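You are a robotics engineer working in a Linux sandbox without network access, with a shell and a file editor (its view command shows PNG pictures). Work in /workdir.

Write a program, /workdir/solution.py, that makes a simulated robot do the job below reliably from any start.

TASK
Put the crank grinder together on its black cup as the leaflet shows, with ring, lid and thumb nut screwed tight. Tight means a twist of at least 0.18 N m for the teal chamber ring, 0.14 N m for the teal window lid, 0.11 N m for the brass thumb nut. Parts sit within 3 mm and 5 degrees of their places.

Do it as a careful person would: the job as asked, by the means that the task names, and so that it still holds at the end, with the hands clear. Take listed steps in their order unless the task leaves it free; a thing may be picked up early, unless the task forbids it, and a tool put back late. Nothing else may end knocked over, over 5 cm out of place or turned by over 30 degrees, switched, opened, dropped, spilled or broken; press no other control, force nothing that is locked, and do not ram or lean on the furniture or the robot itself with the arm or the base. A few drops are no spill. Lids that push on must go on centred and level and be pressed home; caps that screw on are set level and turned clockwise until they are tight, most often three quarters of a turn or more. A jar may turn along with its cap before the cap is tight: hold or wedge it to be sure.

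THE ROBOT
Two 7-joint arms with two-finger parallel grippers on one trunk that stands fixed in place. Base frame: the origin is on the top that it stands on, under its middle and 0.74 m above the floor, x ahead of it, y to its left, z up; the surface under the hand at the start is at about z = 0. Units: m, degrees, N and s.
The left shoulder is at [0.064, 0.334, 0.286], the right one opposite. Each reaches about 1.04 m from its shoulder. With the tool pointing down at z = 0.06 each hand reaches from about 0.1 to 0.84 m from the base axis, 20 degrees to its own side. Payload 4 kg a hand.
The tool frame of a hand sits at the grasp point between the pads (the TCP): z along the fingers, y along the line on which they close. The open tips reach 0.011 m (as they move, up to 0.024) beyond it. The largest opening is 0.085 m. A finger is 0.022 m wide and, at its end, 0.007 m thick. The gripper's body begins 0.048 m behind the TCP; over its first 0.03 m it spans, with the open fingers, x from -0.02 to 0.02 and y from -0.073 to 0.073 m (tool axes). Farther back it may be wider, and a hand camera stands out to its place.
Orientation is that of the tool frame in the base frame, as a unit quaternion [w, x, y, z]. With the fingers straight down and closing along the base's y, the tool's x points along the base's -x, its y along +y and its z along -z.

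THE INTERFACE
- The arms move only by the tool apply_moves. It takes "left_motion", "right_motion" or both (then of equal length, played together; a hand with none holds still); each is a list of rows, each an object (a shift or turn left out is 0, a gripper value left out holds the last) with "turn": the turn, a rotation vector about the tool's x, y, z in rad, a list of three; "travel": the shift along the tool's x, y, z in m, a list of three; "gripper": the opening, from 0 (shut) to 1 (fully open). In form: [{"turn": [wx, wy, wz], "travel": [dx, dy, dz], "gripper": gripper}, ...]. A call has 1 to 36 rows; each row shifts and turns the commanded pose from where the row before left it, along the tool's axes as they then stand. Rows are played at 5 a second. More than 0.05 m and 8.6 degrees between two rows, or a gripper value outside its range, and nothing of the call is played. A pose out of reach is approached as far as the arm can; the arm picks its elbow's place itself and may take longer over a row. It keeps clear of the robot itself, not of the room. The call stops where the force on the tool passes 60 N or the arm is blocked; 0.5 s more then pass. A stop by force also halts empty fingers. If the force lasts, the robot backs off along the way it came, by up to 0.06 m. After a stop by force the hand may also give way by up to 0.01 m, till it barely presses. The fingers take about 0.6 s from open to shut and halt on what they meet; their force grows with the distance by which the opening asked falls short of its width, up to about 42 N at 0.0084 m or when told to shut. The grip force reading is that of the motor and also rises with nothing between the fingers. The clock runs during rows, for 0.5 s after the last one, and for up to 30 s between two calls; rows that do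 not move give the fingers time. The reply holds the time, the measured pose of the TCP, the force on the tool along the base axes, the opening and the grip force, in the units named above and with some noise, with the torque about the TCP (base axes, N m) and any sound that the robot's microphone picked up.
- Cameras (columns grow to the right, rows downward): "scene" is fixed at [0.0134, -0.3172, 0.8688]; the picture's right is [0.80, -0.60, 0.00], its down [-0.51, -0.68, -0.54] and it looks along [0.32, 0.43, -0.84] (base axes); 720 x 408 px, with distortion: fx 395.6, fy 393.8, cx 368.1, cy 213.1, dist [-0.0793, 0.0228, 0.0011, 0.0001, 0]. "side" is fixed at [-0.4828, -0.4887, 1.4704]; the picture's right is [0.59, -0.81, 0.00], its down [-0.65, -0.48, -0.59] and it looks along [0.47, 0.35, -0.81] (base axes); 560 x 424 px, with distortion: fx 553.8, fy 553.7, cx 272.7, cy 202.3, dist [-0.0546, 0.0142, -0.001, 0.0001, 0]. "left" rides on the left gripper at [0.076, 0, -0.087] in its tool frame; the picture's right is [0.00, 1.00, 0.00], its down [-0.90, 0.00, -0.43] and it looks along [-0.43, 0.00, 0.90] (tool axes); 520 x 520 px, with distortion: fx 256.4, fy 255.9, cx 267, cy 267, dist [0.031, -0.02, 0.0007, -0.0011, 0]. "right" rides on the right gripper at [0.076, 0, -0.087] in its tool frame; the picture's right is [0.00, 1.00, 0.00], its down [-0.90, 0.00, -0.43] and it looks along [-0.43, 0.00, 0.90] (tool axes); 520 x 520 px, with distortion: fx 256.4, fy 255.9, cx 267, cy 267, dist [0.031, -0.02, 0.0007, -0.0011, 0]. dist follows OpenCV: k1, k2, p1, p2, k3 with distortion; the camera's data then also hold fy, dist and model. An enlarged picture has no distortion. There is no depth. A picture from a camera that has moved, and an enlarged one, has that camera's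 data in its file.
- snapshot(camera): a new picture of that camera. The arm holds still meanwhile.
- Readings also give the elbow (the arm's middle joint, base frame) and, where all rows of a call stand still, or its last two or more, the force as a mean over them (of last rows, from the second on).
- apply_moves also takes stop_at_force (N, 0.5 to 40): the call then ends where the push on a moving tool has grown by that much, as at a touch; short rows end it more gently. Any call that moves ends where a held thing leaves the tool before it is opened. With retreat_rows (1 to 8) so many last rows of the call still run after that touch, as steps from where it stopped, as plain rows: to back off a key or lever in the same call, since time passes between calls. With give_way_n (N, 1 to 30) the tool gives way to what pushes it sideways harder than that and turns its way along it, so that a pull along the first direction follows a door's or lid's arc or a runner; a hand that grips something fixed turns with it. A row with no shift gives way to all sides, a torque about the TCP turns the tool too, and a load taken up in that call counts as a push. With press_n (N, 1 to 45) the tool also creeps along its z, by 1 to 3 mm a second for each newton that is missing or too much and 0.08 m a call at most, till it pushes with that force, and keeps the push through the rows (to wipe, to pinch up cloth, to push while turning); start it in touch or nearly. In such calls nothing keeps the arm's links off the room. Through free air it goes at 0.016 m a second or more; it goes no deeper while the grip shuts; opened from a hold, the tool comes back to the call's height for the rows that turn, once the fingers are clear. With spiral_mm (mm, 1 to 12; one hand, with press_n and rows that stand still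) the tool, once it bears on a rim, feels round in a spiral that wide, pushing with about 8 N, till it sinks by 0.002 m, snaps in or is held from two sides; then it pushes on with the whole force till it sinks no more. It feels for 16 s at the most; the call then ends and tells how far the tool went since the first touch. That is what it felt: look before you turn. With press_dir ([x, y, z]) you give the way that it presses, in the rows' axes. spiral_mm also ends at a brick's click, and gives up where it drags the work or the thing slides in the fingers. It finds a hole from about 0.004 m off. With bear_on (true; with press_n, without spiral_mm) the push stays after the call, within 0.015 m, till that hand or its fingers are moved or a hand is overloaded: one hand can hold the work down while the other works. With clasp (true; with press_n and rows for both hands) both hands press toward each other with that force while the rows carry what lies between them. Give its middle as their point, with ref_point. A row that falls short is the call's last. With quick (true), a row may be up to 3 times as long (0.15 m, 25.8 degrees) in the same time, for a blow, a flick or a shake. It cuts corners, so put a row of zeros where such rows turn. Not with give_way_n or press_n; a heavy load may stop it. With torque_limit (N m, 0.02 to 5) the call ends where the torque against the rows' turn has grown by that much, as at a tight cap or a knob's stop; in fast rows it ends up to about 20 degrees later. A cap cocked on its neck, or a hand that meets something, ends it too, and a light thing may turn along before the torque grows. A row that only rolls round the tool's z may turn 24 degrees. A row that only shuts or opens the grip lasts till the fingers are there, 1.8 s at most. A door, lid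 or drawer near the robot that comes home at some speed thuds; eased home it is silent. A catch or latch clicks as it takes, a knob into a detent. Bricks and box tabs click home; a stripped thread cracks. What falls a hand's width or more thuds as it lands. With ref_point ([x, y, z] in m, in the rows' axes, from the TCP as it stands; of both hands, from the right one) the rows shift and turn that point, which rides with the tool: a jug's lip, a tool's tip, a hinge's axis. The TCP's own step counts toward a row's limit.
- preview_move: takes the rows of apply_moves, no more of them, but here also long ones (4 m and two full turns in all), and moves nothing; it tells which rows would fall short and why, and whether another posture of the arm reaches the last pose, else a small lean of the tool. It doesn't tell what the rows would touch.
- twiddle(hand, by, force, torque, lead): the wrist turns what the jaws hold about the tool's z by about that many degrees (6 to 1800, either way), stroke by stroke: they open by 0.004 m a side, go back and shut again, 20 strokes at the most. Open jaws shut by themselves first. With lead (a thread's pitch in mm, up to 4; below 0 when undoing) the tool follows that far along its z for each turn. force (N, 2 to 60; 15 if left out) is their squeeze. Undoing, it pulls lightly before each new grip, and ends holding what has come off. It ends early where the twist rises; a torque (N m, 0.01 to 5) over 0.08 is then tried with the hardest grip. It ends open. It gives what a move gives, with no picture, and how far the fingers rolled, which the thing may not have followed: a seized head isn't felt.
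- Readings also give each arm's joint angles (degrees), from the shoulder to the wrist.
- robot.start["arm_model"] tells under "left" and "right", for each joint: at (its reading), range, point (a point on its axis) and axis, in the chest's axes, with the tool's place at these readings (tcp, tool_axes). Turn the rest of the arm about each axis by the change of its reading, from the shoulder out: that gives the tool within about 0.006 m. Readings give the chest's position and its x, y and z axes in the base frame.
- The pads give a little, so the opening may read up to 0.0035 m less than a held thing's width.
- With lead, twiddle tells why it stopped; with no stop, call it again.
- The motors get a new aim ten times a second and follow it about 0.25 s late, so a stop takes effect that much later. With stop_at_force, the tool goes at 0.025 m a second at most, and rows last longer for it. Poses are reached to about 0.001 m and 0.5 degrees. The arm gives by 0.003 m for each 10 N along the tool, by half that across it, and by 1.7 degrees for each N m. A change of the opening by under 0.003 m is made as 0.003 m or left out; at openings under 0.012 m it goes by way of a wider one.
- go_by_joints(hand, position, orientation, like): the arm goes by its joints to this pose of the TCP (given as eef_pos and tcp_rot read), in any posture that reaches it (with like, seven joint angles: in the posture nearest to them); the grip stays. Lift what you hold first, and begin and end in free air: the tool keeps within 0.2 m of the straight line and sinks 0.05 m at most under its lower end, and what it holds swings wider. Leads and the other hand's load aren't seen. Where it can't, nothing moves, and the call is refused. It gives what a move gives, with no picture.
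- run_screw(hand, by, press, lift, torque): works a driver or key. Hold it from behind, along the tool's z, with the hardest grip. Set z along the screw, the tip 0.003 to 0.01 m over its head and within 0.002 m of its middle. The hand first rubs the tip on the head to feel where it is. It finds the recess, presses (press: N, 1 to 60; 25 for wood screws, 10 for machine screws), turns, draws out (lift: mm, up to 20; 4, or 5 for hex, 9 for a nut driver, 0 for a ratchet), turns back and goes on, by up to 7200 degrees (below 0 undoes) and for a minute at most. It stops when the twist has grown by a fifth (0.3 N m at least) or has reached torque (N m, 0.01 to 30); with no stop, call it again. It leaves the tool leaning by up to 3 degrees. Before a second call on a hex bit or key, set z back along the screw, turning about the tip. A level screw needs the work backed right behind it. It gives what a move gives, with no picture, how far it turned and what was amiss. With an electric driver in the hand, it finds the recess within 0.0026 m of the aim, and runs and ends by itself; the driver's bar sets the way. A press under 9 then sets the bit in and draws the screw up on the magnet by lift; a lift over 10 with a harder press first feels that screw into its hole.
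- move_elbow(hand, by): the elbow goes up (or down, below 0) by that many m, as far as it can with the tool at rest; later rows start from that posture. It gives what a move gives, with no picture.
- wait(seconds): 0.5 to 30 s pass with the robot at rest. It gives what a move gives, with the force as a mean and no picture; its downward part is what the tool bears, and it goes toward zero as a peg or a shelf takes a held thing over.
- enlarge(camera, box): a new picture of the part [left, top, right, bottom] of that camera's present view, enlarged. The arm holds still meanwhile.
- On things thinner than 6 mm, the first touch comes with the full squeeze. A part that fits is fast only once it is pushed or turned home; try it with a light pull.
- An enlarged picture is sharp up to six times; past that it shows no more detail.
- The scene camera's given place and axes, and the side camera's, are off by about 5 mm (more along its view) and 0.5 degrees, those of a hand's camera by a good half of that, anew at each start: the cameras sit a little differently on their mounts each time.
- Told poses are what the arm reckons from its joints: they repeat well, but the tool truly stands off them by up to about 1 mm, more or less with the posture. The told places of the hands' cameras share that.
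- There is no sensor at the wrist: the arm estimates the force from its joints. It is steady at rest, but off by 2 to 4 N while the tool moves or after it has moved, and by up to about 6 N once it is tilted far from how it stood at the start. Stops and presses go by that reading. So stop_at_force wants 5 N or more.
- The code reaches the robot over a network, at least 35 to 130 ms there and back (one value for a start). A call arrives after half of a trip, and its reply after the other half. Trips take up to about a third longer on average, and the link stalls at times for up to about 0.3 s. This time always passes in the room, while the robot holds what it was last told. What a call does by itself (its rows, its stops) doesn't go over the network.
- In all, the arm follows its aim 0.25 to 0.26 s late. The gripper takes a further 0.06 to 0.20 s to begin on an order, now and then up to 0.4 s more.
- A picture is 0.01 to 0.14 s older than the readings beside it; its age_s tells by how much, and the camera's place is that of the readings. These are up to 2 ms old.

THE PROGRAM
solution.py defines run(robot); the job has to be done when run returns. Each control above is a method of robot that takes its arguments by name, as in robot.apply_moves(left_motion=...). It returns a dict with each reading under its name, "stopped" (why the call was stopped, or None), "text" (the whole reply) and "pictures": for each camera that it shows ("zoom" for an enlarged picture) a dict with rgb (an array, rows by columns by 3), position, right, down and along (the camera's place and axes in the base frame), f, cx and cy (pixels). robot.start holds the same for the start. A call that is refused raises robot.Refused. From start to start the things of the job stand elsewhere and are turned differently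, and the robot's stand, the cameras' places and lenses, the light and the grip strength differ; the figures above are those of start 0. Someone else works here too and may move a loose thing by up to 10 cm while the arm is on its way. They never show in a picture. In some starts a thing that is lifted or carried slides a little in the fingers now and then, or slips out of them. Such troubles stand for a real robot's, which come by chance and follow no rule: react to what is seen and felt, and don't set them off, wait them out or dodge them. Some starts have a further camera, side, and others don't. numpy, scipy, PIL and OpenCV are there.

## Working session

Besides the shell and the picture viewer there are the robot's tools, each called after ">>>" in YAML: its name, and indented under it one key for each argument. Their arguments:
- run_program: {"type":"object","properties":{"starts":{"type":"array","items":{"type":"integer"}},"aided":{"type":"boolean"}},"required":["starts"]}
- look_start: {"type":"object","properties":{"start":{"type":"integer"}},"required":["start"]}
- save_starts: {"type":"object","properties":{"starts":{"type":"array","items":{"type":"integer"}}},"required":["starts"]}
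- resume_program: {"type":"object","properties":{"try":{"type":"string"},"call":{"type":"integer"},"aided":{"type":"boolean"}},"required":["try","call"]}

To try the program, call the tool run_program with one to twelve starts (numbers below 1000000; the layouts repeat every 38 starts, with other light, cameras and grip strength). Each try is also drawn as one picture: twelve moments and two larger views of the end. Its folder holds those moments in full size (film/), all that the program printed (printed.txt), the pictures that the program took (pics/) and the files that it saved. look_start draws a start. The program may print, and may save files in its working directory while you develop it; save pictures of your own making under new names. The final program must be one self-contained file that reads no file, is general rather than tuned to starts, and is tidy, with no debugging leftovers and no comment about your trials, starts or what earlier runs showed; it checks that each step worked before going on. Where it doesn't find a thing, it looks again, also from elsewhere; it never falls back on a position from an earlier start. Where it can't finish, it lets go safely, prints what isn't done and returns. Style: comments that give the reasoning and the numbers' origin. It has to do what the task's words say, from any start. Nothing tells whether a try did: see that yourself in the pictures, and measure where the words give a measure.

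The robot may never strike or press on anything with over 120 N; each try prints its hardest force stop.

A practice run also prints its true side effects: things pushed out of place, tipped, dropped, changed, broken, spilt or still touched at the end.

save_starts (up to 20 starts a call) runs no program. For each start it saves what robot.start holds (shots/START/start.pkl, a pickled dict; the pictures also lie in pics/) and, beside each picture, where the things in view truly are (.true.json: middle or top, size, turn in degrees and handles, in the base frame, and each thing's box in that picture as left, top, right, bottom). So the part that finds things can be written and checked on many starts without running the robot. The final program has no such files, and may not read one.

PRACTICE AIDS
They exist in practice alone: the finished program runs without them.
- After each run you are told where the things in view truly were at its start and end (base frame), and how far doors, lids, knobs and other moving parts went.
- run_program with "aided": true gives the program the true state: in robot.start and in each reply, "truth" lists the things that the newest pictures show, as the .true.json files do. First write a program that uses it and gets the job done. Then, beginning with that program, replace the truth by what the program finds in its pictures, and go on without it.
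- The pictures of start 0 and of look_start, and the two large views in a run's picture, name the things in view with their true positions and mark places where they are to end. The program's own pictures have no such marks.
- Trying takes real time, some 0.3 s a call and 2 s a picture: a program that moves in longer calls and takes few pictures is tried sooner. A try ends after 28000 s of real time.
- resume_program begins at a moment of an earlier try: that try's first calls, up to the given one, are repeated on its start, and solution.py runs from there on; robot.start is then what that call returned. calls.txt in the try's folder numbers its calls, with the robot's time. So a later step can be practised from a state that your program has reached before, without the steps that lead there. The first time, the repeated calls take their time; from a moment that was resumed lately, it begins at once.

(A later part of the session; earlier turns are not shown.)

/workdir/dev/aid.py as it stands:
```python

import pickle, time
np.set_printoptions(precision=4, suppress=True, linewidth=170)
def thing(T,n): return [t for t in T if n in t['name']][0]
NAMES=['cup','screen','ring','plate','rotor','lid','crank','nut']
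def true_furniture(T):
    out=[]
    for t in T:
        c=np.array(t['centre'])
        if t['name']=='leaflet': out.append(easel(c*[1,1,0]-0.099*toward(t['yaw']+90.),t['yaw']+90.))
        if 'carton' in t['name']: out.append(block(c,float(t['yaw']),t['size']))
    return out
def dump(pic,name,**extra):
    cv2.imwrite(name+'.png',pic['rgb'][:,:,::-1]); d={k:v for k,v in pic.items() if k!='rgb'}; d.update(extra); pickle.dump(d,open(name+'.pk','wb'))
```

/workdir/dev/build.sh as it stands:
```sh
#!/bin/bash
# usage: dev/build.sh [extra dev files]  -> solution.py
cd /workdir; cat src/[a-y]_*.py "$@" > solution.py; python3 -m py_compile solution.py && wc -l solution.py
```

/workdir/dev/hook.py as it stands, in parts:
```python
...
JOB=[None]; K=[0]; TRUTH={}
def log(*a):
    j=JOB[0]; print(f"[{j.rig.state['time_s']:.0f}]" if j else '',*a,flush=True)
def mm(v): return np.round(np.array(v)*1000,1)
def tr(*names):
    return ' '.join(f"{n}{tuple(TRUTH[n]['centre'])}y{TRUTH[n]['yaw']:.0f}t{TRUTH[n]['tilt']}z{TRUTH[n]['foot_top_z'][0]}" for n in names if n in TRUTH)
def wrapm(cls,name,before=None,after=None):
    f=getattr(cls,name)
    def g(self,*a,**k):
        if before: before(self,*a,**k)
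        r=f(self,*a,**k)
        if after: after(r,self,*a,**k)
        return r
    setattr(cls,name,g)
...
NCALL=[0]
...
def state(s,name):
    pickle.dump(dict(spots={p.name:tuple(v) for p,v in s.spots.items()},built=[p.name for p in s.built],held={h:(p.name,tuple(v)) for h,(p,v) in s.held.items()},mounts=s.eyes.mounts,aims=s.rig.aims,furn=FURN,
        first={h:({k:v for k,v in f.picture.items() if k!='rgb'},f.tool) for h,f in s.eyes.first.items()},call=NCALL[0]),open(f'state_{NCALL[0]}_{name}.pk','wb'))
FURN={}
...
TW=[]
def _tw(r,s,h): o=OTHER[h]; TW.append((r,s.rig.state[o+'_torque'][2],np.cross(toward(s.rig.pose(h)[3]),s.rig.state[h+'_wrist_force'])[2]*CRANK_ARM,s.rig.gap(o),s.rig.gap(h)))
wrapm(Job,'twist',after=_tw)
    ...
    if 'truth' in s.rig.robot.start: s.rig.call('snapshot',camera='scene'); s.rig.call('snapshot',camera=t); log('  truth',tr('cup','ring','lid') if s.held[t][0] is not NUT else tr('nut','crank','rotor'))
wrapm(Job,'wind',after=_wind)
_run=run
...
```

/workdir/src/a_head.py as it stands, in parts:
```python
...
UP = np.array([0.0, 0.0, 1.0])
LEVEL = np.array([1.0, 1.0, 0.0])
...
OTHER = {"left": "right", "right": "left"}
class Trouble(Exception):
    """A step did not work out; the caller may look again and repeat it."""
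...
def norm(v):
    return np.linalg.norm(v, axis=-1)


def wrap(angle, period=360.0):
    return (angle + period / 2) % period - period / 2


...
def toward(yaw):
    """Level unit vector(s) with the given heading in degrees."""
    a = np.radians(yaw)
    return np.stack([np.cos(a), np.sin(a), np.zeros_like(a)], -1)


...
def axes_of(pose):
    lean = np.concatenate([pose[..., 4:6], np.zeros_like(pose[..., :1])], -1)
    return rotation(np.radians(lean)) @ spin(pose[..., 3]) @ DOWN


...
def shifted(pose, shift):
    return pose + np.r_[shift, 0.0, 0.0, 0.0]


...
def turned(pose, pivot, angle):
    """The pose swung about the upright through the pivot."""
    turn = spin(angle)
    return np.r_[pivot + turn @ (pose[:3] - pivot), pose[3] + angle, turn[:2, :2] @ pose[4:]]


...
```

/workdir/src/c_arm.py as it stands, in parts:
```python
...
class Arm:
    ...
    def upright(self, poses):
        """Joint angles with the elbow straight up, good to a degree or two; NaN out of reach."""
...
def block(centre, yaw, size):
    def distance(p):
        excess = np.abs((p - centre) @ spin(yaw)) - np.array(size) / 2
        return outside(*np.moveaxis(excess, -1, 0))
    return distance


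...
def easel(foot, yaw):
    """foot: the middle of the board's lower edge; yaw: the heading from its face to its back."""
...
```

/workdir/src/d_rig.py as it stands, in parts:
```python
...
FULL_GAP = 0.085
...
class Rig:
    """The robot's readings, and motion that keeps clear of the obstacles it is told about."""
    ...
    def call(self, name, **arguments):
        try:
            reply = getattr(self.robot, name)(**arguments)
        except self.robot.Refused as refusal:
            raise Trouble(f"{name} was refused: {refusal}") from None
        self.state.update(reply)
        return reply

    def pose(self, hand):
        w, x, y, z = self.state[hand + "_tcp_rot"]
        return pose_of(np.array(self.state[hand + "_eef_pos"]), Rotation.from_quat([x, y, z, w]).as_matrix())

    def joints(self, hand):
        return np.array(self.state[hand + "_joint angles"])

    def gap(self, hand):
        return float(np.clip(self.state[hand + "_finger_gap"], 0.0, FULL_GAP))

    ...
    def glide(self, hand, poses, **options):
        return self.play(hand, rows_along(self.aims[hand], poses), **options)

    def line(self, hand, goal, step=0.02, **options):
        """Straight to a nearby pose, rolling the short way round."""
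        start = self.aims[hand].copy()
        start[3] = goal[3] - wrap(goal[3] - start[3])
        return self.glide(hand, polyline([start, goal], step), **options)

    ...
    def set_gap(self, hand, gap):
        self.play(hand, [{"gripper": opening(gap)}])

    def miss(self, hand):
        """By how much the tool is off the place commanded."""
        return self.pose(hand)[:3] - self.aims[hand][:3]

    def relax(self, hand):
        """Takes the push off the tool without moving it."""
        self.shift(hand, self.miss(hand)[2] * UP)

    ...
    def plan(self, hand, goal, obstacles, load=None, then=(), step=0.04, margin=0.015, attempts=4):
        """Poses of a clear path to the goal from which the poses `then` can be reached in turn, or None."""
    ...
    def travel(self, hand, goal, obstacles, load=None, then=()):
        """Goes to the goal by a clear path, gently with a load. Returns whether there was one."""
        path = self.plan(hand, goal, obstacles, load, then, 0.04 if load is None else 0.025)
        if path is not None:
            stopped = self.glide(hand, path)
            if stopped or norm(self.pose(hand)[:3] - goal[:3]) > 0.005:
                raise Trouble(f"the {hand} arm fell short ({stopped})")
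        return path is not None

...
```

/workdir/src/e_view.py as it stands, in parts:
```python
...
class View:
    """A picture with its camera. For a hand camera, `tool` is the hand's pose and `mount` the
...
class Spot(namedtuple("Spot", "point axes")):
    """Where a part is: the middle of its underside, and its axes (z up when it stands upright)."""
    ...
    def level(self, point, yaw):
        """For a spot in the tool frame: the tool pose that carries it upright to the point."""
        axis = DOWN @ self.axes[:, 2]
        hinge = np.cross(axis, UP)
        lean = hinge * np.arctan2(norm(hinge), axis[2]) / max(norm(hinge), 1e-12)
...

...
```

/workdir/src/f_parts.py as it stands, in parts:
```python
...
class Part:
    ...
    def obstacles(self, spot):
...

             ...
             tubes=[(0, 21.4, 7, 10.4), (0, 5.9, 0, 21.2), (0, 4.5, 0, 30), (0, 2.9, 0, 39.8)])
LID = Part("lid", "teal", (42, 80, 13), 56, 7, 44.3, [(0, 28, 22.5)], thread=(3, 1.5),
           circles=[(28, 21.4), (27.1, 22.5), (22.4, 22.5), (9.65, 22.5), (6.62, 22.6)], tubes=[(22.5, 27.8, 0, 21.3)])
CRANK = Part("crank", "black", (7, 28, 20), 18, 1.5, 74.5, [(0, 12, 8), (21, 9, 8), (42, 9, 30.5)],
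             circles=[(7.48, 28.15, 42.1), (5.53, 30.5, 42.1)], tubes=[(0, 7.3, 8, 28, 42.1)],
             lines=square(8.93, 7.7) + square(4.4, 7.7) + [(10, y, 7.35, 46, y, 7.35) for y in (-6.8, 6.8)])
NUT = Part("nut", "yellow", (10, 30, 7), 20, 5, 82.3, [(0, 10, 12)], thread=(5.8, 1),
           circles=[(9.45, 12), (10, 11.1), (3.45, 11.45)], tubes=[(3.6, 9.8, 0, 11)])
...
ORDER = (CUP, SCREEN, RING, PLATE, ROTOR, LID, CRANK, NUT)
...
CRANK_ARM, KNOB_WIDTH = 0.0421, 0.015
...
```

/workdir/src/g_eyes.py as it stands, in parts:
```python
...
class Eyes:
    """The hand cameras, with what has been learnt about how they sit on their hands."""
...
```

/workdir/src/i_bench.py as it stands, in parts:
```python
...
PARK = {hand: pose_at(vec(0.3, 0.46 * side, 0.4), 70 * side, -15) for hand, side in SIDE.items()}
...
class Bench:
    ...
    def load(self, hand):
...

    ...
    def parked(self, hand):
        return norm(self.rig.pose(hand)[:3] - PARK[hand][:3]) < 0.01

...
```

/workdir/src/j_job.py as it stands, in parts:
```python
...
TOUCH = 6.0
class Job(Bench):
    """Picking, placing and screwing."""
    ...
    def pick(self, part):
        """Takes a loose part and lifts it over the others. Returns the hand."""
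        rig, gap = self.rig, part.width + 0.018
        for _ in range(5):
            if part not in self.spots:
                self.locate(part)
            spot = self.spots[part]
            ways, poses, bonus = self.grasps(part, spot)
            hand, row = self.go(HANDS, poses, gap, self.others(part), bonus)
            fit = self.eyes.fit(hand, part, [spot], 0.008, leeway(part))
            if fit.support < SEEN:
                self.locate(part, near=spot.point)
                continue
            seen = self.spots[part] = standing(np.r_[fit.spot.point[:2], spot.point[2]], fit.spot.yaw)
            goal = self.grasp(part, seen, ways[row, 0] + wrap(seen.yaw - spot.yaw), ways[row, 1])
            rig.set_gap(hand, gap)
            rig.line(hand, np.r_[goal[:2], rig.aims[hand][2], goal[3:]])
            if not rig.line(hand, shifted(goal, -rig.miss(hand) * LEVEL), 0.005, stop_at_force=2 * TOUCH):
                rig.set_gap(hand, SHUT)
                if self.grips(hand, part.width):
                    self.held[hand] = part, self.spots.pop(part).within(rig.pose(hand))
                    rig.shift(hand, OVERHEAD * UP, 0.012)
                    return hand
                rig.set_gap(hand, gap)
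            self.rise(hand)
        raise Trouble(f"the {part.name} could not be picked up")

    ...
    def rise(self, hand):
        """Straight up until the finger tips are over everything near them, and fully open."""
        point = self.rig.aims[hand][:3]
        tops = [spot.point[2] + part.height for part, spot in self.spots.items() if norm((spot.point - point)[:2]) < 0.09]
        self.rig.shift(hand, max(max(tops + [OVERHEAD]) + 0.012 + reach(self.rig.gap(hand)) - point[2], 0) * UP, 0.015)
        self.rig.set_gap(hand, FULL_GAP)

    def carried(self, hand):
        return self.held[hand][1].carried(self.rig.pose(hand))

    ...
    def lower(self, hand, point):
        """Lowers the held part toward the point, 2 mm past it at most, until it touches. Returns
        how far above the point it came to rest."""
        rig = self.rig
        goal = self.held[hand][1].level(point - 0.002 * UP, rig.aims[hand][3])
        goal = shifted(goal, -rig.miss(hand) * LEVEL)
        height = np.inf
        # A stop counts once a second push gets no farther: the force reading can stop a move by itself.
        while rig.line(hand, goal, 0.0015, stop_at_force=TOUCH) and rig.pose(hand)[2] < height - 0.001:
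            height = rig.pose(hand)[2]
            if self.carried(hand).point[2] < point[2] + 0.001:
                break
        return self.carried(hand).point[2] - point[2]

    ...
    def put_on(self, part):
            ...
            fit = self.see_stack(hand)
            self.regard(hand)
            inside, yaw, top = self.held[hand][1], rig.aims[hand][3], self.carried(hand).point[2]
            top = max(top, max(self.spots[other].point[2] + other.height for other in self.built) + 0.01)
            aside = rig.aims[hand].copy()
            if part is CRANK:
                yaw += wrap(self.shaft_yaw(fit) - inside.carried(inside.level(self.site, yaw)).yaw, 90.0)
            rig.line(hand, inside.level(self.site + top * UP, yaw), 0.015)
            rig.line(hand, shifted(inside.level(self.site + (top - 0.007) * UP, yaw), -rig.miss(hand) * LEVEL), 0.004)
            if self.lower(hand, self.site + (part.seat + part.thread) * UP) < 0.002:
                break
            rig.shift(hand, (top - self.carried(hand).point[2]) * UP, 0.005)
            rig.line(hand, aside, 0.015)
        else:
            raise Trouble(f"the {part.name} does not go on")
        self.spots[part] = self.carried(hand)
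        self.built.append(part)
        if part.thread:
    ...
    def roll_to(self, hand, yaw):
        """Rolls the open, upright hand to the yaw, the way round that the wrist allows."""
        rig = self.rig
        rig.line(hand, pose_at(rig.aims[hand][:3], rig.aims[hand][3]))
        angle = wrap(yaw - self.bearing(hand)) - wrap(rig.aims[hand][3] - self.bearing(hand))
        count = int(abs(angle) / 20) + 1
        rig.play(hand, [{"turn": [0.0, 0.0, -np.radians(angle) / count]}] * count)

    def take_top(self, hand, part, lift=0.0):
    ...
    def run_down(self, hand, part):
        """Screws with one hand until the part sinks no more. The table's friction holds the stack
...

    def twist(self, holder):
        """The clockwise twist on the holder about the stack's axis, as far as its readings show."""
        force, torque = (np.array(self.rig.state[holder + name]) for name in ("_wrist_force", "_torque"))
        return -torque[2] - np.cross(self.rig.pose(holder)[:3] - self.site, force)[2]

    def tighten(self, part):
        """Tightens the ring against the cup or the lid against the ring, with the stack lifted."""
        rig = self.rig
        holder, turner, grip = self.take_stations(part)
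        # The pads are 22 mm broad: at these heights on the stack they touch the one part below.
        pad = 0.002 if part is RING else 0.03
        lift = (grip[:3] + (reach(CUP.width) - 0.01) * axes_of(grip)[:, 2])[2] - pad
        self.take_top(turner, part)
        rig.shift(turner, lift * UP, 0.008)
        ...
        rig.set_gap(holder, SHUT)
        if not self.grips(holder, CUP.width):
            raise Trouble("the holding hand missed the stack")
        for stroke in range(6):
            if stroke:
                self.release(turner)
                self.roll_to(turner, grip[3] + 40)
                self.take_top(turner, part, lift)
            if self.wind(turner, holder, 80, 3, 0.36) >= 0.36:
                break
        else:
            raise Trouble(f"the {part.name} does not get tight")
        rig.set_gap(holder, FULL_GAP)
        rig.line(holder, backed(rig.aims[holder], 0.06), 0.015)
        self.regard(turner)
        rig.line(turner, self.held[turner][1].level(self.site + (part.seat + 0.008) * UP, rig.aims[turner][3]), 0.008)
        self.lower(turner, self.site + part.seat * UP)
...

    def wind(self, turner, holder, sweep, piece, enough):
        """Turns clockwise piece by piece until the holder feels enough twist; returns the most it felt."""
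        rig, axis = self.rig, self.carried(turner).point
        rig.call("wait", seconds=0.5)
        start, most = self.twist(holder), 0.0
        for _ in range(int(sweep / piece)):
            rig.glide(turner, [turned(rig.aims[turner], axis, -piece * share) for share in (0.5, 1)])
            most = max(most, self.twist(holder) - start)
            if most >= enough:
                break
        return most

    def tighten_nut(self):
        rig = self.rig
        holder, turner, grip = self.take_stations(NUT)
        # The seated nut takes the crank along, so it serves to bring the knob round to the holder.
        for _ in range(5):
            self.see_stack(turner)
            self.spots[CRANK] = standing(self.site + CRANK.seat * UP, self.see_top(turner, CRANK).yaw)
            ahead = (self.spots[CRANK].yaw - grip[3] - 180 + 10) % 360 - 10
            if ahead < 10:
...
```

```bash
cd /workdir && tail -8 runs/030_start4/calls.txt | cut -c1-400; grep -n "go_by\|move_elbow" runs/030_start4/calls.txt | cut -c1-200; python3 - <<'E'
import pickle,glob
for f in sorted(glob.glob('/workdir/runs/030_start4/state_*')): 
    d=pickle.load(open(f,'rb')); print(f.split('/')[-1],{h:a.round(4).tolist() for h,a in d['aims'].items()})
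E
```

```text
337 560.5 s apply_moves
338 561.4 s apply_moves
339 562.2 s apply_moves
340 563.6 s apply_moves
341 565.0 s apply_moves
342 566.0 s apply_moves
343 566.2 s preview_move
344 569.5 s apply_moves
21:21 34.9 s go_by_joints
51:51 84.5 s go_by_joints
81:81 123.2 s go_by_joints
90:90 138.6 s go_by_joints
177:177 282.5 s go_by_joints
state_119_put_on_ring.pk {'left': [0.4143, -0.1049, 0.0782, 89.2389, -0.2559, 0.0436], 'right': [0.3, -0.46, 0.4, -70.0, 14.0954, 5.1303]}
state_139_run_down_ring.pk {'left': [0.4161, -0.1055, 0.0498, 169.2672, 0.0, -0.0], 'right': [0.3, -0.46, 0.4, -70.0, 14.0954, 5.1303]}
state_174_tighten_ring.pk {'left': [0.4149, -0.1044, 0.0764, 169.3219, 0.0, -0.0], 'right': [0.3, -0.46, 0.4, -70.0, 14.0954, 5.1303]}
state_212_put_on_plate.pk {'left': [0.3, 0.46, 0.4, 70.0, -14.0954, 5.1303], 'right': [0.3, -0.46, 0.4, -70.0, 14.0954, 5.1303]}
state_233_put_on_rotor.pk {'left': [0.3, 0.46, 0.4, 70.0, -14.0954, 5.1303], 'right': [0.416, -0.1031, 0.0915, 152.3889, 0.1036, 0.1428]}
state_253_put_on_lid.pk {'left': [0.3, 0.46, 0.4, 70.0, -14.0954, 5.1303], 'right': [0.4178, -0.1042, 0.1295, 152.0944, -0.7242, 0.8887]}
state_285_run_down_lid.pk {'left': [0.3, 0.46, 0.4, 70.0, -14.0954, 5.1303], 'right': [0.4175, -0.1049, 0.0748, -107.6558, -0.1143, 0.008]}
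state_342_tighten_lid.pk {'left': [0.3, 0.46, 0.4, 70.0, -14.0954, 5.1303], 'right': [0.417, -0.1051, 0.1219, -107.7663, 0.0, -0.0]}
state_99_place_cup.pk {'left': [0.376, 0.1661, 0.107, 0.0, 0.0, 0.0], 'right': [0.3, -0.46, 0.4, -70.0, 14.0954, 5.1303]}
state_99_put_on_screen.pk {'left': [0.376, 0.1661, 0.107, 0.0, 0.0, 0.0], 'right': [0.3, -0.46, 0.4, -70.0, 14.0954, 5.1303]}
```

```bash
cd /workdir && cat > dev/resume.py <<'E'

def restore(robot,f):
    d=pickle.load(open(f,'rb')); P={p.name:p for p in ORDER}
    if 'arm_model' not in robot.start: robot.start['arm_model']=pickle.load(open('/workdir/shots/4/start.pkl','rb'))['arm_model']
    j=Job.__new__(Job); JOB[0]=j; j.rig=Rig(robot); j.rig.aims=d['aims']; e=j.eyes=Eyes.__new__(Eyes); e.rig=j.rig; e.mounts=d['mounts']
    e.first={h:View(dict(p,rgb=np.zeros((520,520,3),np.uint8)),t,e.mounts.get(h)) for h,(p,t) in d['first'].items()}
    j.spots={P[n]:Spot(*v) for n,v in d['spots'].items()}; j.built=[P[n] for n in d['built']]; j.held={h:(P[n],Spot(*v)) for h,(n,v) in d['held'].items()}
    foot,yaw,_=d['furn']['leaflet']; FURN.update(d['furn']); j.furniture=[easel(foot-0.004*toward(yaw),yaw)]+[block(*b) for b in d['furn']['cartons']]; NCALL[0]=d['call']; K[0]=d['call']
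    for k,v in d.get('more',{}).items(): setattr(j,k,v)
    return j
E
cat > dev/e11.py <<'E'
def run(robot):
    j=restore(robot,'/workdir/runs/030_start4/state_342_tighten_lid.pk'); g=j.rig; h='right'
    def e(t): d=g.pose(h)-g.aims[h]; d[3]=wrap(d[3]); print(t,np.round(d*[1000,1000,1000,1,1,1],2),g.joints(h))
    e('start')
    print(g.call('preview_move',right_motion=[{'travel':[0,0,0]}])['text'])
    print(g.call('preview_move',right_motion=[{'travel':[2,0,0]}])['text'])
    home=g.aims[h].copy()
    for i in range(2):
        path=g.plan(h,PARK[h],j.obstacles(j.spots)); print(len(path)); g.glide(h,path); e('park')
        for k in range(2): g.call('wait',seconds=0.5); e(' waited')
        g.line(h,home,0.04); e('home'); g.call('wait',seconds=0.5); e(' waited')
    g.line(h,PARK[h],0.04); e('park'); x,y,z,w=Rotation.from_matrix(axes_of(PARK[h])).as_quat()
    print(g.call('go_by_joints',hand=h,position=PARK[h][:3].tolist(),orientation=[w,x,y,z],like=g.arms[h].upright(PARK[h]).tolist())['text'][-300:]); g.aims[h]=PARK[h].copy(); e('joints')
    for i in range(3):
        g.line(h,home,0.04); e('home'); g.line(h,PARK[h],0.04); e('park')
E
dev/build.sh dev/aid.py dev/hook.py dev/resume.py dev/e11.py
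```

```text
1719 solution.py
```

>>> resume_program:
  try: "030_start4"
  call: 342
  aided: true

```text
start 4: the program crashed; ended at 566 s after 2 calls; force stops 0; side effects: none; picture: runs/031_start4/film.png
truly, at the start (base frame, m): black catch cup middle [0.415, -0.105, 0.011], turned -65.0 degrees; gold sifting screen middle [0.531, 0.26, 0.006], turned -34.0 degrees; red toothed plate middle [0.439, -0.29, 0.008], turned -92.0 degrees; purple rotor middle [0.214, 0.134, 0.021], turned 147.0 degrees; grinder crank middle [0.42, 0.067, 0.015], turned 21.0 degrees; teal chamber ring middle [0.42, -0.008, 0.017], turned -93.0 degrees; teal window lid middle [0.436, 0.239, 0.011], turned -13.0 degrees; brass thumb nut middle [0.376, 0.167, 0.006], turned -44.0 degrees; stock carton middle [0.4, -0.47, 0.045], turned -87.0 degrees; leaflet middle [0.699, 0.03, 0.133], turned -90.0 degrees
truly, at the end (base frame, m): black catch cup middle [0.416, -0.105, 0.011], turned 40.0 degrees; gold sifting screen middle [0.416, -0.105, 0.023], turned 163.0 degrees; red toothed plate middle [0.417, -0.105, 0.053], turned -9.0 degrees; purple rotor middle [0.417, -0.105, 0.073], turned 84.0 degrees; grinder crank middle [0.42, 0.067, 0.015], turned 21.0 degrees; teal chamber ring middle [0.416, -0.105, 0.033], turned 62.0 degrees; teal window lid middle [0.416, -0.105, 0.056], turned -58.0 degrees; brass thumb nut middle [0.376, 0.167, 0.006], turned -44.0 degrees; leaflet middle [0.699, 0.03, 0.133], turned -90.0 degrees; stock carton middle [0.4, 0.53, 0.045], turned -93.0 degrees; stock carton middle [0.4, -0.47, 0.045], turned -87.0 degrees
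start [-0.49  0.32  0.41 -0.63 -0.16  0.03] [  15.9   30.9  -23.2  106.2   16.4   46.2 -155.9]
every row is in reach
Traceback (most recent call last):
  File "solution.py", line 1710, in run
    print(g.call('preview_move',right_motion=[{'travel':[2,0,0]}])['text'])
          ~~~~~~^^^^^^^^^^^^^^^^^^^^^^^^^^^^^^^^^^^^^^^^^^^^^^^^^^
  File "solution.py", line 1637, in g
    r=f(self,*a,**k)
  File "solution.py", line 303, in call
    raise Trouble(f"{name} was refused: {refusal}") from None
<run_path>.Trouble: preview_move was refused: 2 is not a number from -1.5 to 1.5
```

```bash
cd /workdir && sed -i "s/'travel':\[2,0,0\]/'travel':[1.2,0,0]/" dev/e11.py && dev/build.sh dev/aid.py dev/hook.py dev/resume.py dev/e11.py
```

```text
1719 solution.py
```

>>> resume_program:
  try: "030_start4"
  call: 342

```text
start 4: the program ran to its end; ended at 613 s after 22 calls; force stops 0; side effects: none; picture: runs/032_start4/film.png
truly, at the start (base frame, m): black catch cup middle [0.415, -0.105, 0.011], turned -65.0 degrees; gold sifting screen middle [0.531, 0.26, 0.006], turned -34.0 degrees; red toothed plate middle [0.439, -0.29, 0.008], turned -92.0 degrees; purple rotor middle [0.214, 0.134, 0.021], turned 147.0 degrees; grinder crank middle [0.42, 0.067, 0.015], turned 21.0 degrees; teal chamber ring middle [0.42, -0.008, 0.017], turned -93.0 degrees; teal window lid middle [0.436, 0.239, 0.011], turned -13.0 degrees; brass thumb nut middle [0.376, 0.167, 0.006], turned -44.0 degrees; stock carton middle [0.4, -0.47, 0.045], turned -87.0 degrees; leaflet middle [0.699, 0.03, 0.133], turned -90.0 degrees
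truly, at the end (base frame, m): black catch cup middle [0.416, -0.105, 0.011], turned 40.0 degrees; purple rotor middle [0.417, -0.105, 0.073], turned 84.0 degrees; grinder crank middle [0.42, 0.067, 0.015], turned 21.0 degrees; teal chamber ring middle [0.416, -0.105, 0.033], turned 62.0 degrees; teal window lid middle [0.416, -0.105, 0.056], turned -58.0 degrees; brass thumb nut middle [0.376, 0.167, 0.006], turned -44.0 degrees; stock carton middle [0.4, -0.47, 0.045], turned -87.0 degrees; stock carton middle [0.4, 0.53, 0.045], turned -93.0 degrees
start [-0.49  0.32  0.41 -0.63 -0.16  0.03] [  15.9   30.9  -23.2  106.2   16.4   46.2 -155.9]
every row is in reach
right hand would fall short: row 1 (row 1: joint 4 at its end (1 is at the shoulder); short by 0.202 m and 0.0 degrees; no clear posture reaches the last pose from here)
12
park [-4.8   2.8   0.8  -0.71 -0.13 -0.53] [-47.5   2.3 -10.   88.8  -7.9 101.  -33.9]
 waited [-4.8   2.8   0.9  -0.71 -0.15 -0.37] [-47.4   2.4 -10.   88.8  -7.8 101.1 -34. ]
 waited [-4.8   2.8   0.9  -0.71 -0.15 -0.37] [-47.4   2.4 -10.   88.8  -7.8 101.1 -34. ]
home [-1.19  1.92 -0.49 -0.79 -0.41 -0.01] [  21.4   30.   -15.9  106.2   11.5   45.6 -152. ]
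 waited [-0.59  0.22  0.41 -0.79 -0.12 -0.23] [  20.9   29.7  -16.   106.5   11.4   45.2 -151.5]
12
park [-4.4   2.2   1.3  -0.78 -0.07 -0.28] [-35.5   2.1   2.6  88.9  -8.2 101.3 -33.5]
 waited [-3.8   3.1   1.1  -0.87 -0.08 -0.3 ] [-35.4   2.2   2.6  88.9  -8.3 101.3 -33.6]
 waited [-3.8   3.1   1.1  -0.87 -0.08 -0.3 ] [-35.4   2.2   2.6  88.9  -8.3 101.3 -33.6]
home [-0.09  0.82 -0.79 -0.63 -0.32  0.05] [  20.8   30.1  -16.2  106.2   11.6   45.5 -151.6]
 waited [ 0.41  0.32  0.01 -0.53 -0.25 -0.04] [  20.7   30.   -16.3  106.2   11.6   45.5 -151.4]
park [-4.4   3.    1.2  -0.87  0.13 -0.59] [-38.2   2.1   0.   89.   -8.4 101.2 -33.4]
1.2, -1.6, -0.3]
right_torque: [0.3, 0.21, -0.13]
right_finger_gap: 0.0848
right_grip_force: 0.0
right_joint angles: [-37.9, 3.0, -0.1, 88.3, -8.2, 101.1, -33.3]
right_elbow: [0.074, -0.348, 0.706]
chest position: [0.0001, -0.0, 0.2858]
chest axes: [[1.0, 0.0, 0.0], [0.0, 1.0, 0.0], [0.0, 0.0, 1.0]]
joints [ 0.5   0.    0.   -0.3  -0.11 -0.23] [-37.9   3.   -0.1  88.3  -8.2 101.1 -33.3]
home [ 0.01 -1.18  0.01  0.2   0.07 -0.09] [  21.5   29.5  -14.7  106.7   10.3   44.9 -149.2]
park [ 0.8   0.6  -0.4  -0.2  -0.06  0.04] [-34.5   3.1   3.3  88.3  -8.2 101.3 -33.2]
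home [ 0.01 -0.18  0.01 -0.05 -0.07  0.09] [  21.1   29.9  -15.5  106.2   10.8   45.5 -150.1]
park [-1.1  -0.6   1.1   0.12 -0.16 -0.43] [-35.9   2.7   2.3  88.3  -8.3 101.3 -32.4]
home [ 0.41  0.02  0.01 -0.05  0.09  0.07] [  20.2   30.   -16.6  106.2   11.4   45.5 -150.7]
park [ 0.4   0.6  -0.8  -0.2  -0.22  0.01] [-36.7   3.    0.8  88.3  -8.  101.1 -33.3]
```

```bash
cd /workdir && python3 - <<'E'
p='src/d_rig.py'; s=open(p).read()
s=s.replace('''    def relax(self, hand):''','''    def settle(self, hand):
        """For a hand in free air. The record of the commanded pose drifts, most after a stop, while
        friction scatters the measured one about it: the truth lies between the two."""
        error = self.pose(hand) - self.aims[hand]
        error[3] = wrap(error[3])
        self.aims[hand] = self.aims[hand] + error * (1.0 if norm(error[:3]) > 0.002 else 0.6)

    def relax(self, hand):''')
s=s.replace('''            stopped = self.glide(hand, path)
            if stopped or norm(self.pose(hand)[:3] - goal[:3]) > 0.005:
                raise Trouble(f"the {hand} arm fell short ({stopped})")
''','''            # The last rows stand still, so that the arm is at rest for the picture that follows.
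            stopped = self.glide(hand, np.vstack([path, path[-1], path[-1]]))
            if stopped or norm(self.pose(hand)[:3] - goal[:3]) > 0.012:
                raise Trouble(f"the {hand} arm fell short ({stopped or 'out of reach'})")
            self.settle(hand)
''')
open(p,'w').write(s)
p='src/i_bench.py'; s=open(p).read()
s=s.replace("PARK[hand][:3]) < 0.01","PARK[hand][:3]) < 0.015")
open(p,'w').write(s)
p='src/f_parts.py'; s=open(p).read()
s=s.replace("44.3, [(0, 28, 22.5)], thread=(3, 1.5)","44.8, [(0, 28, 22.5)], thread=(2.9, 1.5)")
open(p,'w').write(s)
p='src/j_job.py'; s=open(p).read()
s=s.replace("""            if not rig.line(hand, shifted(goal, -rig.miss(hand) * LEVEL), 0.005, stop_at_force=2 * TOUCH):""",
"""            rig.settle(hand)
            if not rig.line(hand, goal, 0.005, stop_at_force=2 * TOUCH):""")
s=s.replace("""        goal = self.held[hand][1].level(point - 0.002 * UP, rig.aims[hand][3])
        goal = shifted(goal, -rig.miss(hand) * LEVEL)
""","""        goal = self.held[hand][1].level(point - 0.002 * UP, rig.aims[hand][3])
        rig.settle(hand)
""")
s=s.replace("""            rig.line(hand, shifted(inside.level(self.site + (top - 0.007) * UP, yaw), -rig.miss(hand) * LEVEL), 0.004)
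""","""            rig.settle(hand)
            rig.line(hand, inside.level(self.site + (top - 0.007) * UP, yaw), 0.004)
""")
s=s.replace("""        self.rig.set_gap(hand, FULL_GAP)

    def carried""","""        self.rig.set_gap(hand, FULL_GAP)
        self.rig.settle(hand)

    def carried""")
s=s.replace("""/ count]}] * count)
""","""/ count]}] * count + [{}])
        rig.settle(hand)
""")
s=s.replace("self.wind(turner, holder, 80, 3, 0.36) >= 0.36","self.wind(turner, holder, 80, 2, 0.45) >= 0.3")
i=s.index("    def wind("); j=s.index("    def tighten_nut")
s=s[:i]+'''    def wind(self, turner, holder, sweep, piece, enough):
        """Turns clockwise piece by piece until there is enough twist; returns the most it felt."""
        rig, axis, nut = self.rig, self.carried(turner).point, self.held[turner][0] is NUT
        rig.call("wait", seconds=0.5)
        start, felt = self.twist(holder, nut), []
        for _ in range(int(sweep / piece)):
            rig.glide(turner, [turned(rig.aims[turner], axis, -piece * share) for share in (0.5, 1)])
            felt.append(self.twist(holder, nut) - start)
            if felt[-1] >= enough or not nut and sum(twist > 0.3 for twist in felt) > 5:
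                break
        return max(felt)

'''+s[j:]
i=s.index("    def twist("); j=s.index("    def tighten(")
s=s[:i]+'''    def twist(self, holder, nut):
        """The clockwise twist about the stack's axis, as far as the readings show."""
        if nut:
            return -CRANK_ARM * np.cross(-toward(self.rig.pose(holder)[3]), self.rig.state[holder + "_wrist_force"])[2]
        return self.rig.state[OTHER[holder] + "_torque"][2]

'''+s[j:]
open(p,'w').write(s)
p='dev/hook.py'; s=open(p).read()
i=s.index("def _tw("); j=s.index("wrapm(Job,'wind'")
s=s[:i]+'''def _tw(r,s,h,*a):
    o=OTHER[h]; F,T=(np.array(s.rig.state[h+n]) for n in ('_wrist_force','_torque'))
    TW.append((-T[2]-np.cross(s.rig.pose(h)[:3]-s.site,F)[2],s.rig.state[o+'_torque'][2],np.cross(toward(s.rig.pose(h)[3]),F)[2]*CRANK_ARM,s.rig.gap(o),s.rig.gap(h),wrap(s.rig.pose(o)[3]-s.rig.aims[o][3]),s.rig.pose(h)[3]))
wrapm(Job,'twist',after=_tw)
def _wind(r,s,t,h,*a):
    w=np.array(TW); TW.clear(); f=lambda v:' '.join(f'{x:.2f}' for x in v)
    log('  wind',round(r,3),'base',f(w[0,:3]),'\\n     holder',f(w[1:,0]-w[0,0]),'\\n     turner',f(w[1:,1]-w[0,1]),'\\n     lag',f(w[:,5]),'| h',f(w[-1:,6]-w[0,6]),'\\n     gaps',*mm(w[:,3]),'| h',*mm(w[[0,-1],4]))
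    if s.held[t][0] is NUT: print('     byforce',f(w[1:,2]-w[0,2]))
    if 'truth' in s.rig.robot.start: s.rig.call('snapshot',camera=t); log('  truth',tr('cup','ring','lid') if s.held[t][0] is not NUT else tr('nut','crank','rotor'))
'''+s[j:]
open(p,'w').write(s)
E
cat > dev/e11.py <<'E'
def run(robot):
    j=restore(robot,'/workdir/runs/030_start4/state_342_tighten_lid.pk')
    try:
        j.tighten(LID); j.put_on(CRANK); j.run_down(j.put_on(NUT),NUT); j.tighten_nut()
    except Exception: traceback.print_exc(file=__import__('sys').stdout)
E
dev/build.sh dev/aid.py dev/hook.py dev/resume.py dev/e11.py
```

```text
1726 solution.py
```

>>> resume_program:
  try: "030_start4"
  call: 342
  aided: true

```text
start 4: the program ran to its end; ended at 1051 s after 328 calls; force stops 0; side effects: none; picture: runs/033_start4/film.png
truly, at the start (base frame, m): black catch cup middle [0.415, -0.105, 0.011], turned -65.0 degrees; gold sifting screen middle [0.531, 0.26, 0.006], turned -34.0 degrees; red toothed plate middle [0.439, -0.29, 0.008], turned -92.0 degrees; purple rotor middle [0.214, 0.134, 0.021], turned 147.0 degrees; grinder crank middle [0.42, 0.067, 0.015], turned 21.0 degrees; teal chamber ring middle [0.42, -0.008, 0.017], turned -93.0 degrees; teal window lid middle [0.436, 0.239, 0.011], turned -13.0 degrees; brass thumb nut middle [0.376, 0.167, 0.006], turned -44.0 degrees; stock carton middle [0.4, -0.47, 0.045], turned -87.0 degrees; leaflet middle [0.699, 0.03, 0.133], turned -90.0 degrees
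truly, at the end (base frame, m): black catch cup middle [0.416, -0.103, 0.011], turned 19.0 degrees; red toothed plate middle [0.416, -0.103, 0.053], turned -33.0 degrees; purple rotor middle [0.417, -0.104, 0.073], turned 10.0 degrees; grinder crank middle [0.414, -0.083, 0.089], turned 98.0 degrees; teal chamber ring middle [0.416, -0.103, 0.033], turned 41.0 degrees; teal window lid middle [0.416, -0.103, 0.056], turned -101.0 degrees; brass thumb nut middle [0.417, -0.104, 0.088], turned -69.0 degrees; stock carton middle [0.4, -0.47, 0.045], turned -87.0 degrees; stock carton middle [0.4, 0.53, 0.045], turned -93.0 degrees
.9] tilt 0.0 true-err [0.6 0.1 0.9] t0
[980]   gap right 19.8 N 25.9 True miss [-0.1  0.3  0. ]
[980]   top height 0.6 nut(0.417, -0.105, 0.088)y-58t0z0.082 crank(0.414, -0.085, 0.089)y98t0z0.074 rotor(0.417, -0.105, 0.073)y13t0z0.052
[990]   wind 0.119 base 1.38 -0.14 0.23 
     holder -0.08 -0.10 -0.12 -0.12 -0.15 -0.09 -0.10 -0.17 -0.20 
     turner 0.15 0.09 0.05 0.14 0.22 0.25 0.33 0.25 0.10 
     lag -0.23 0.05 0.15 0.03 0.04 0.31 0.52 0.58 0.23 -0.06 | h 0.22 
     gaps 19.8 19.8 19.8 19.5 19.2 19.5 19.5 19.5 19.8 19.5 | h 19.2 19.5
     byforce 0.06 0.06 0.00 0.03 0.07 0.11 0.12 0.07 0.01
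[990]   truth nut(0.417, -0.105, 0.088)y-64t0z0.082 crank(0.415, -0.085, 0.089)y97t0z0.074 rotor(0.417, -0.105, 0.073)y11t0z0.052
[994]  fit v377_nut r su 0.93 at [ 417.9 -105.7   82.5] tilt 0.0 true-err [ 0.9 -0.7  0.5] t0
[998]   gap right 19.8 N 25.5 True miss [ 0.4  0.2 -0.5]
[998]   top height 0.2 nut(0.418, -0.105, 0.088)y-62t0z0.082 crank(0.415, -0.085, 0.089)y98t0z0.074 rotor(0.418, -0.105, 0.073)y12t0z0.052
[1008]   wind 0.193 base 1.18 -0.05 0.18 
     holder -0.10 -0.09 -0.08 0.10 0.16 0.21 0.26 0.23 0.16 
     turner 0.14 0.26 0.10 -0.05 0.14 0.16 0.18 0.25 0.19 
     lag -0.17 0.27 0.28 0.25 -0.06 0.37 0.42 0.40 0.29 0.25 | h 0.12 
     gaps 19.8 19.8 19.8 19.8 19.5 19.2 19.5 19.5 19.8 19.8 | h 19.2 19.8
     byforce 0.07 0.09 0.07 0.05 0.10 0.15 0.19 0.18 0.11
[1008]   truth nut(0.417, -0.104, 0.088)y-69t1z0.082 crank(0.415, -0.084, 0.089)y95t1z0.074 rotor(0.417, -0.104, 0.073)y9t1z0.052
[1013]  fit v378_nut r su 0.92 at [ 417.8 -104.9   83. ] tilt 0.0 true-err [0.8 0.1 1. ] t0
[1017]   gap right 19.5 N 26.2 True miss [-0.1  0.2 -0.1]
[1017]   top height 0.7 nut(0.418, -0.104, 0.088)y-66t1z0.082 crank(0.415, -0.084, 0.089)y98t1z0.074 rotor(0.418, -0.104, 0.073)y12t1z0.052
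[1027]   wind 0.157 base 1.29 -0.12 0.20 
     holder 0.00 0.03 -0.00 0.01 -0.01 0.02 0.05 0.03 0.03 
     turner 0.19 0.22 0.36 0.13 0.13 0.35 0.21 0.28 0.21 
     lag -0.14 0.55 0.40 0.29 0.13 0.08 0.46 0.35 0.32 0.45 | h 0.22 
     gaps 19.5 19.5 19.8 19.8 19.5 19.5 19.2 19.5 19.5 19.8 | h 19.2 19.8
     byforce 0.08 0.12 0.08 0.04 0.04 0.09 0.12 0.16 0.12
[1027]   truth nut(0.416, -0.103, 0.089)y-73t1z0.082 crank(0.415, -0.082, 0.089)y93t1z0.074 rotor(0.416, -0.103, 0.073)y6t1z0.052
[1034]  fit v379_nut r su 0.91 at [ 417.2 -103.6   82.6] tilt 0.9 true-err [0.2 0.4 0.6] t0
[1034]  fit v380_crank r su 0.64 at [ 416.6 -105.1   75.7] tilt 2.0 true-err [-0.2 -1.8  1.7] t0 dyaw -2.1
```

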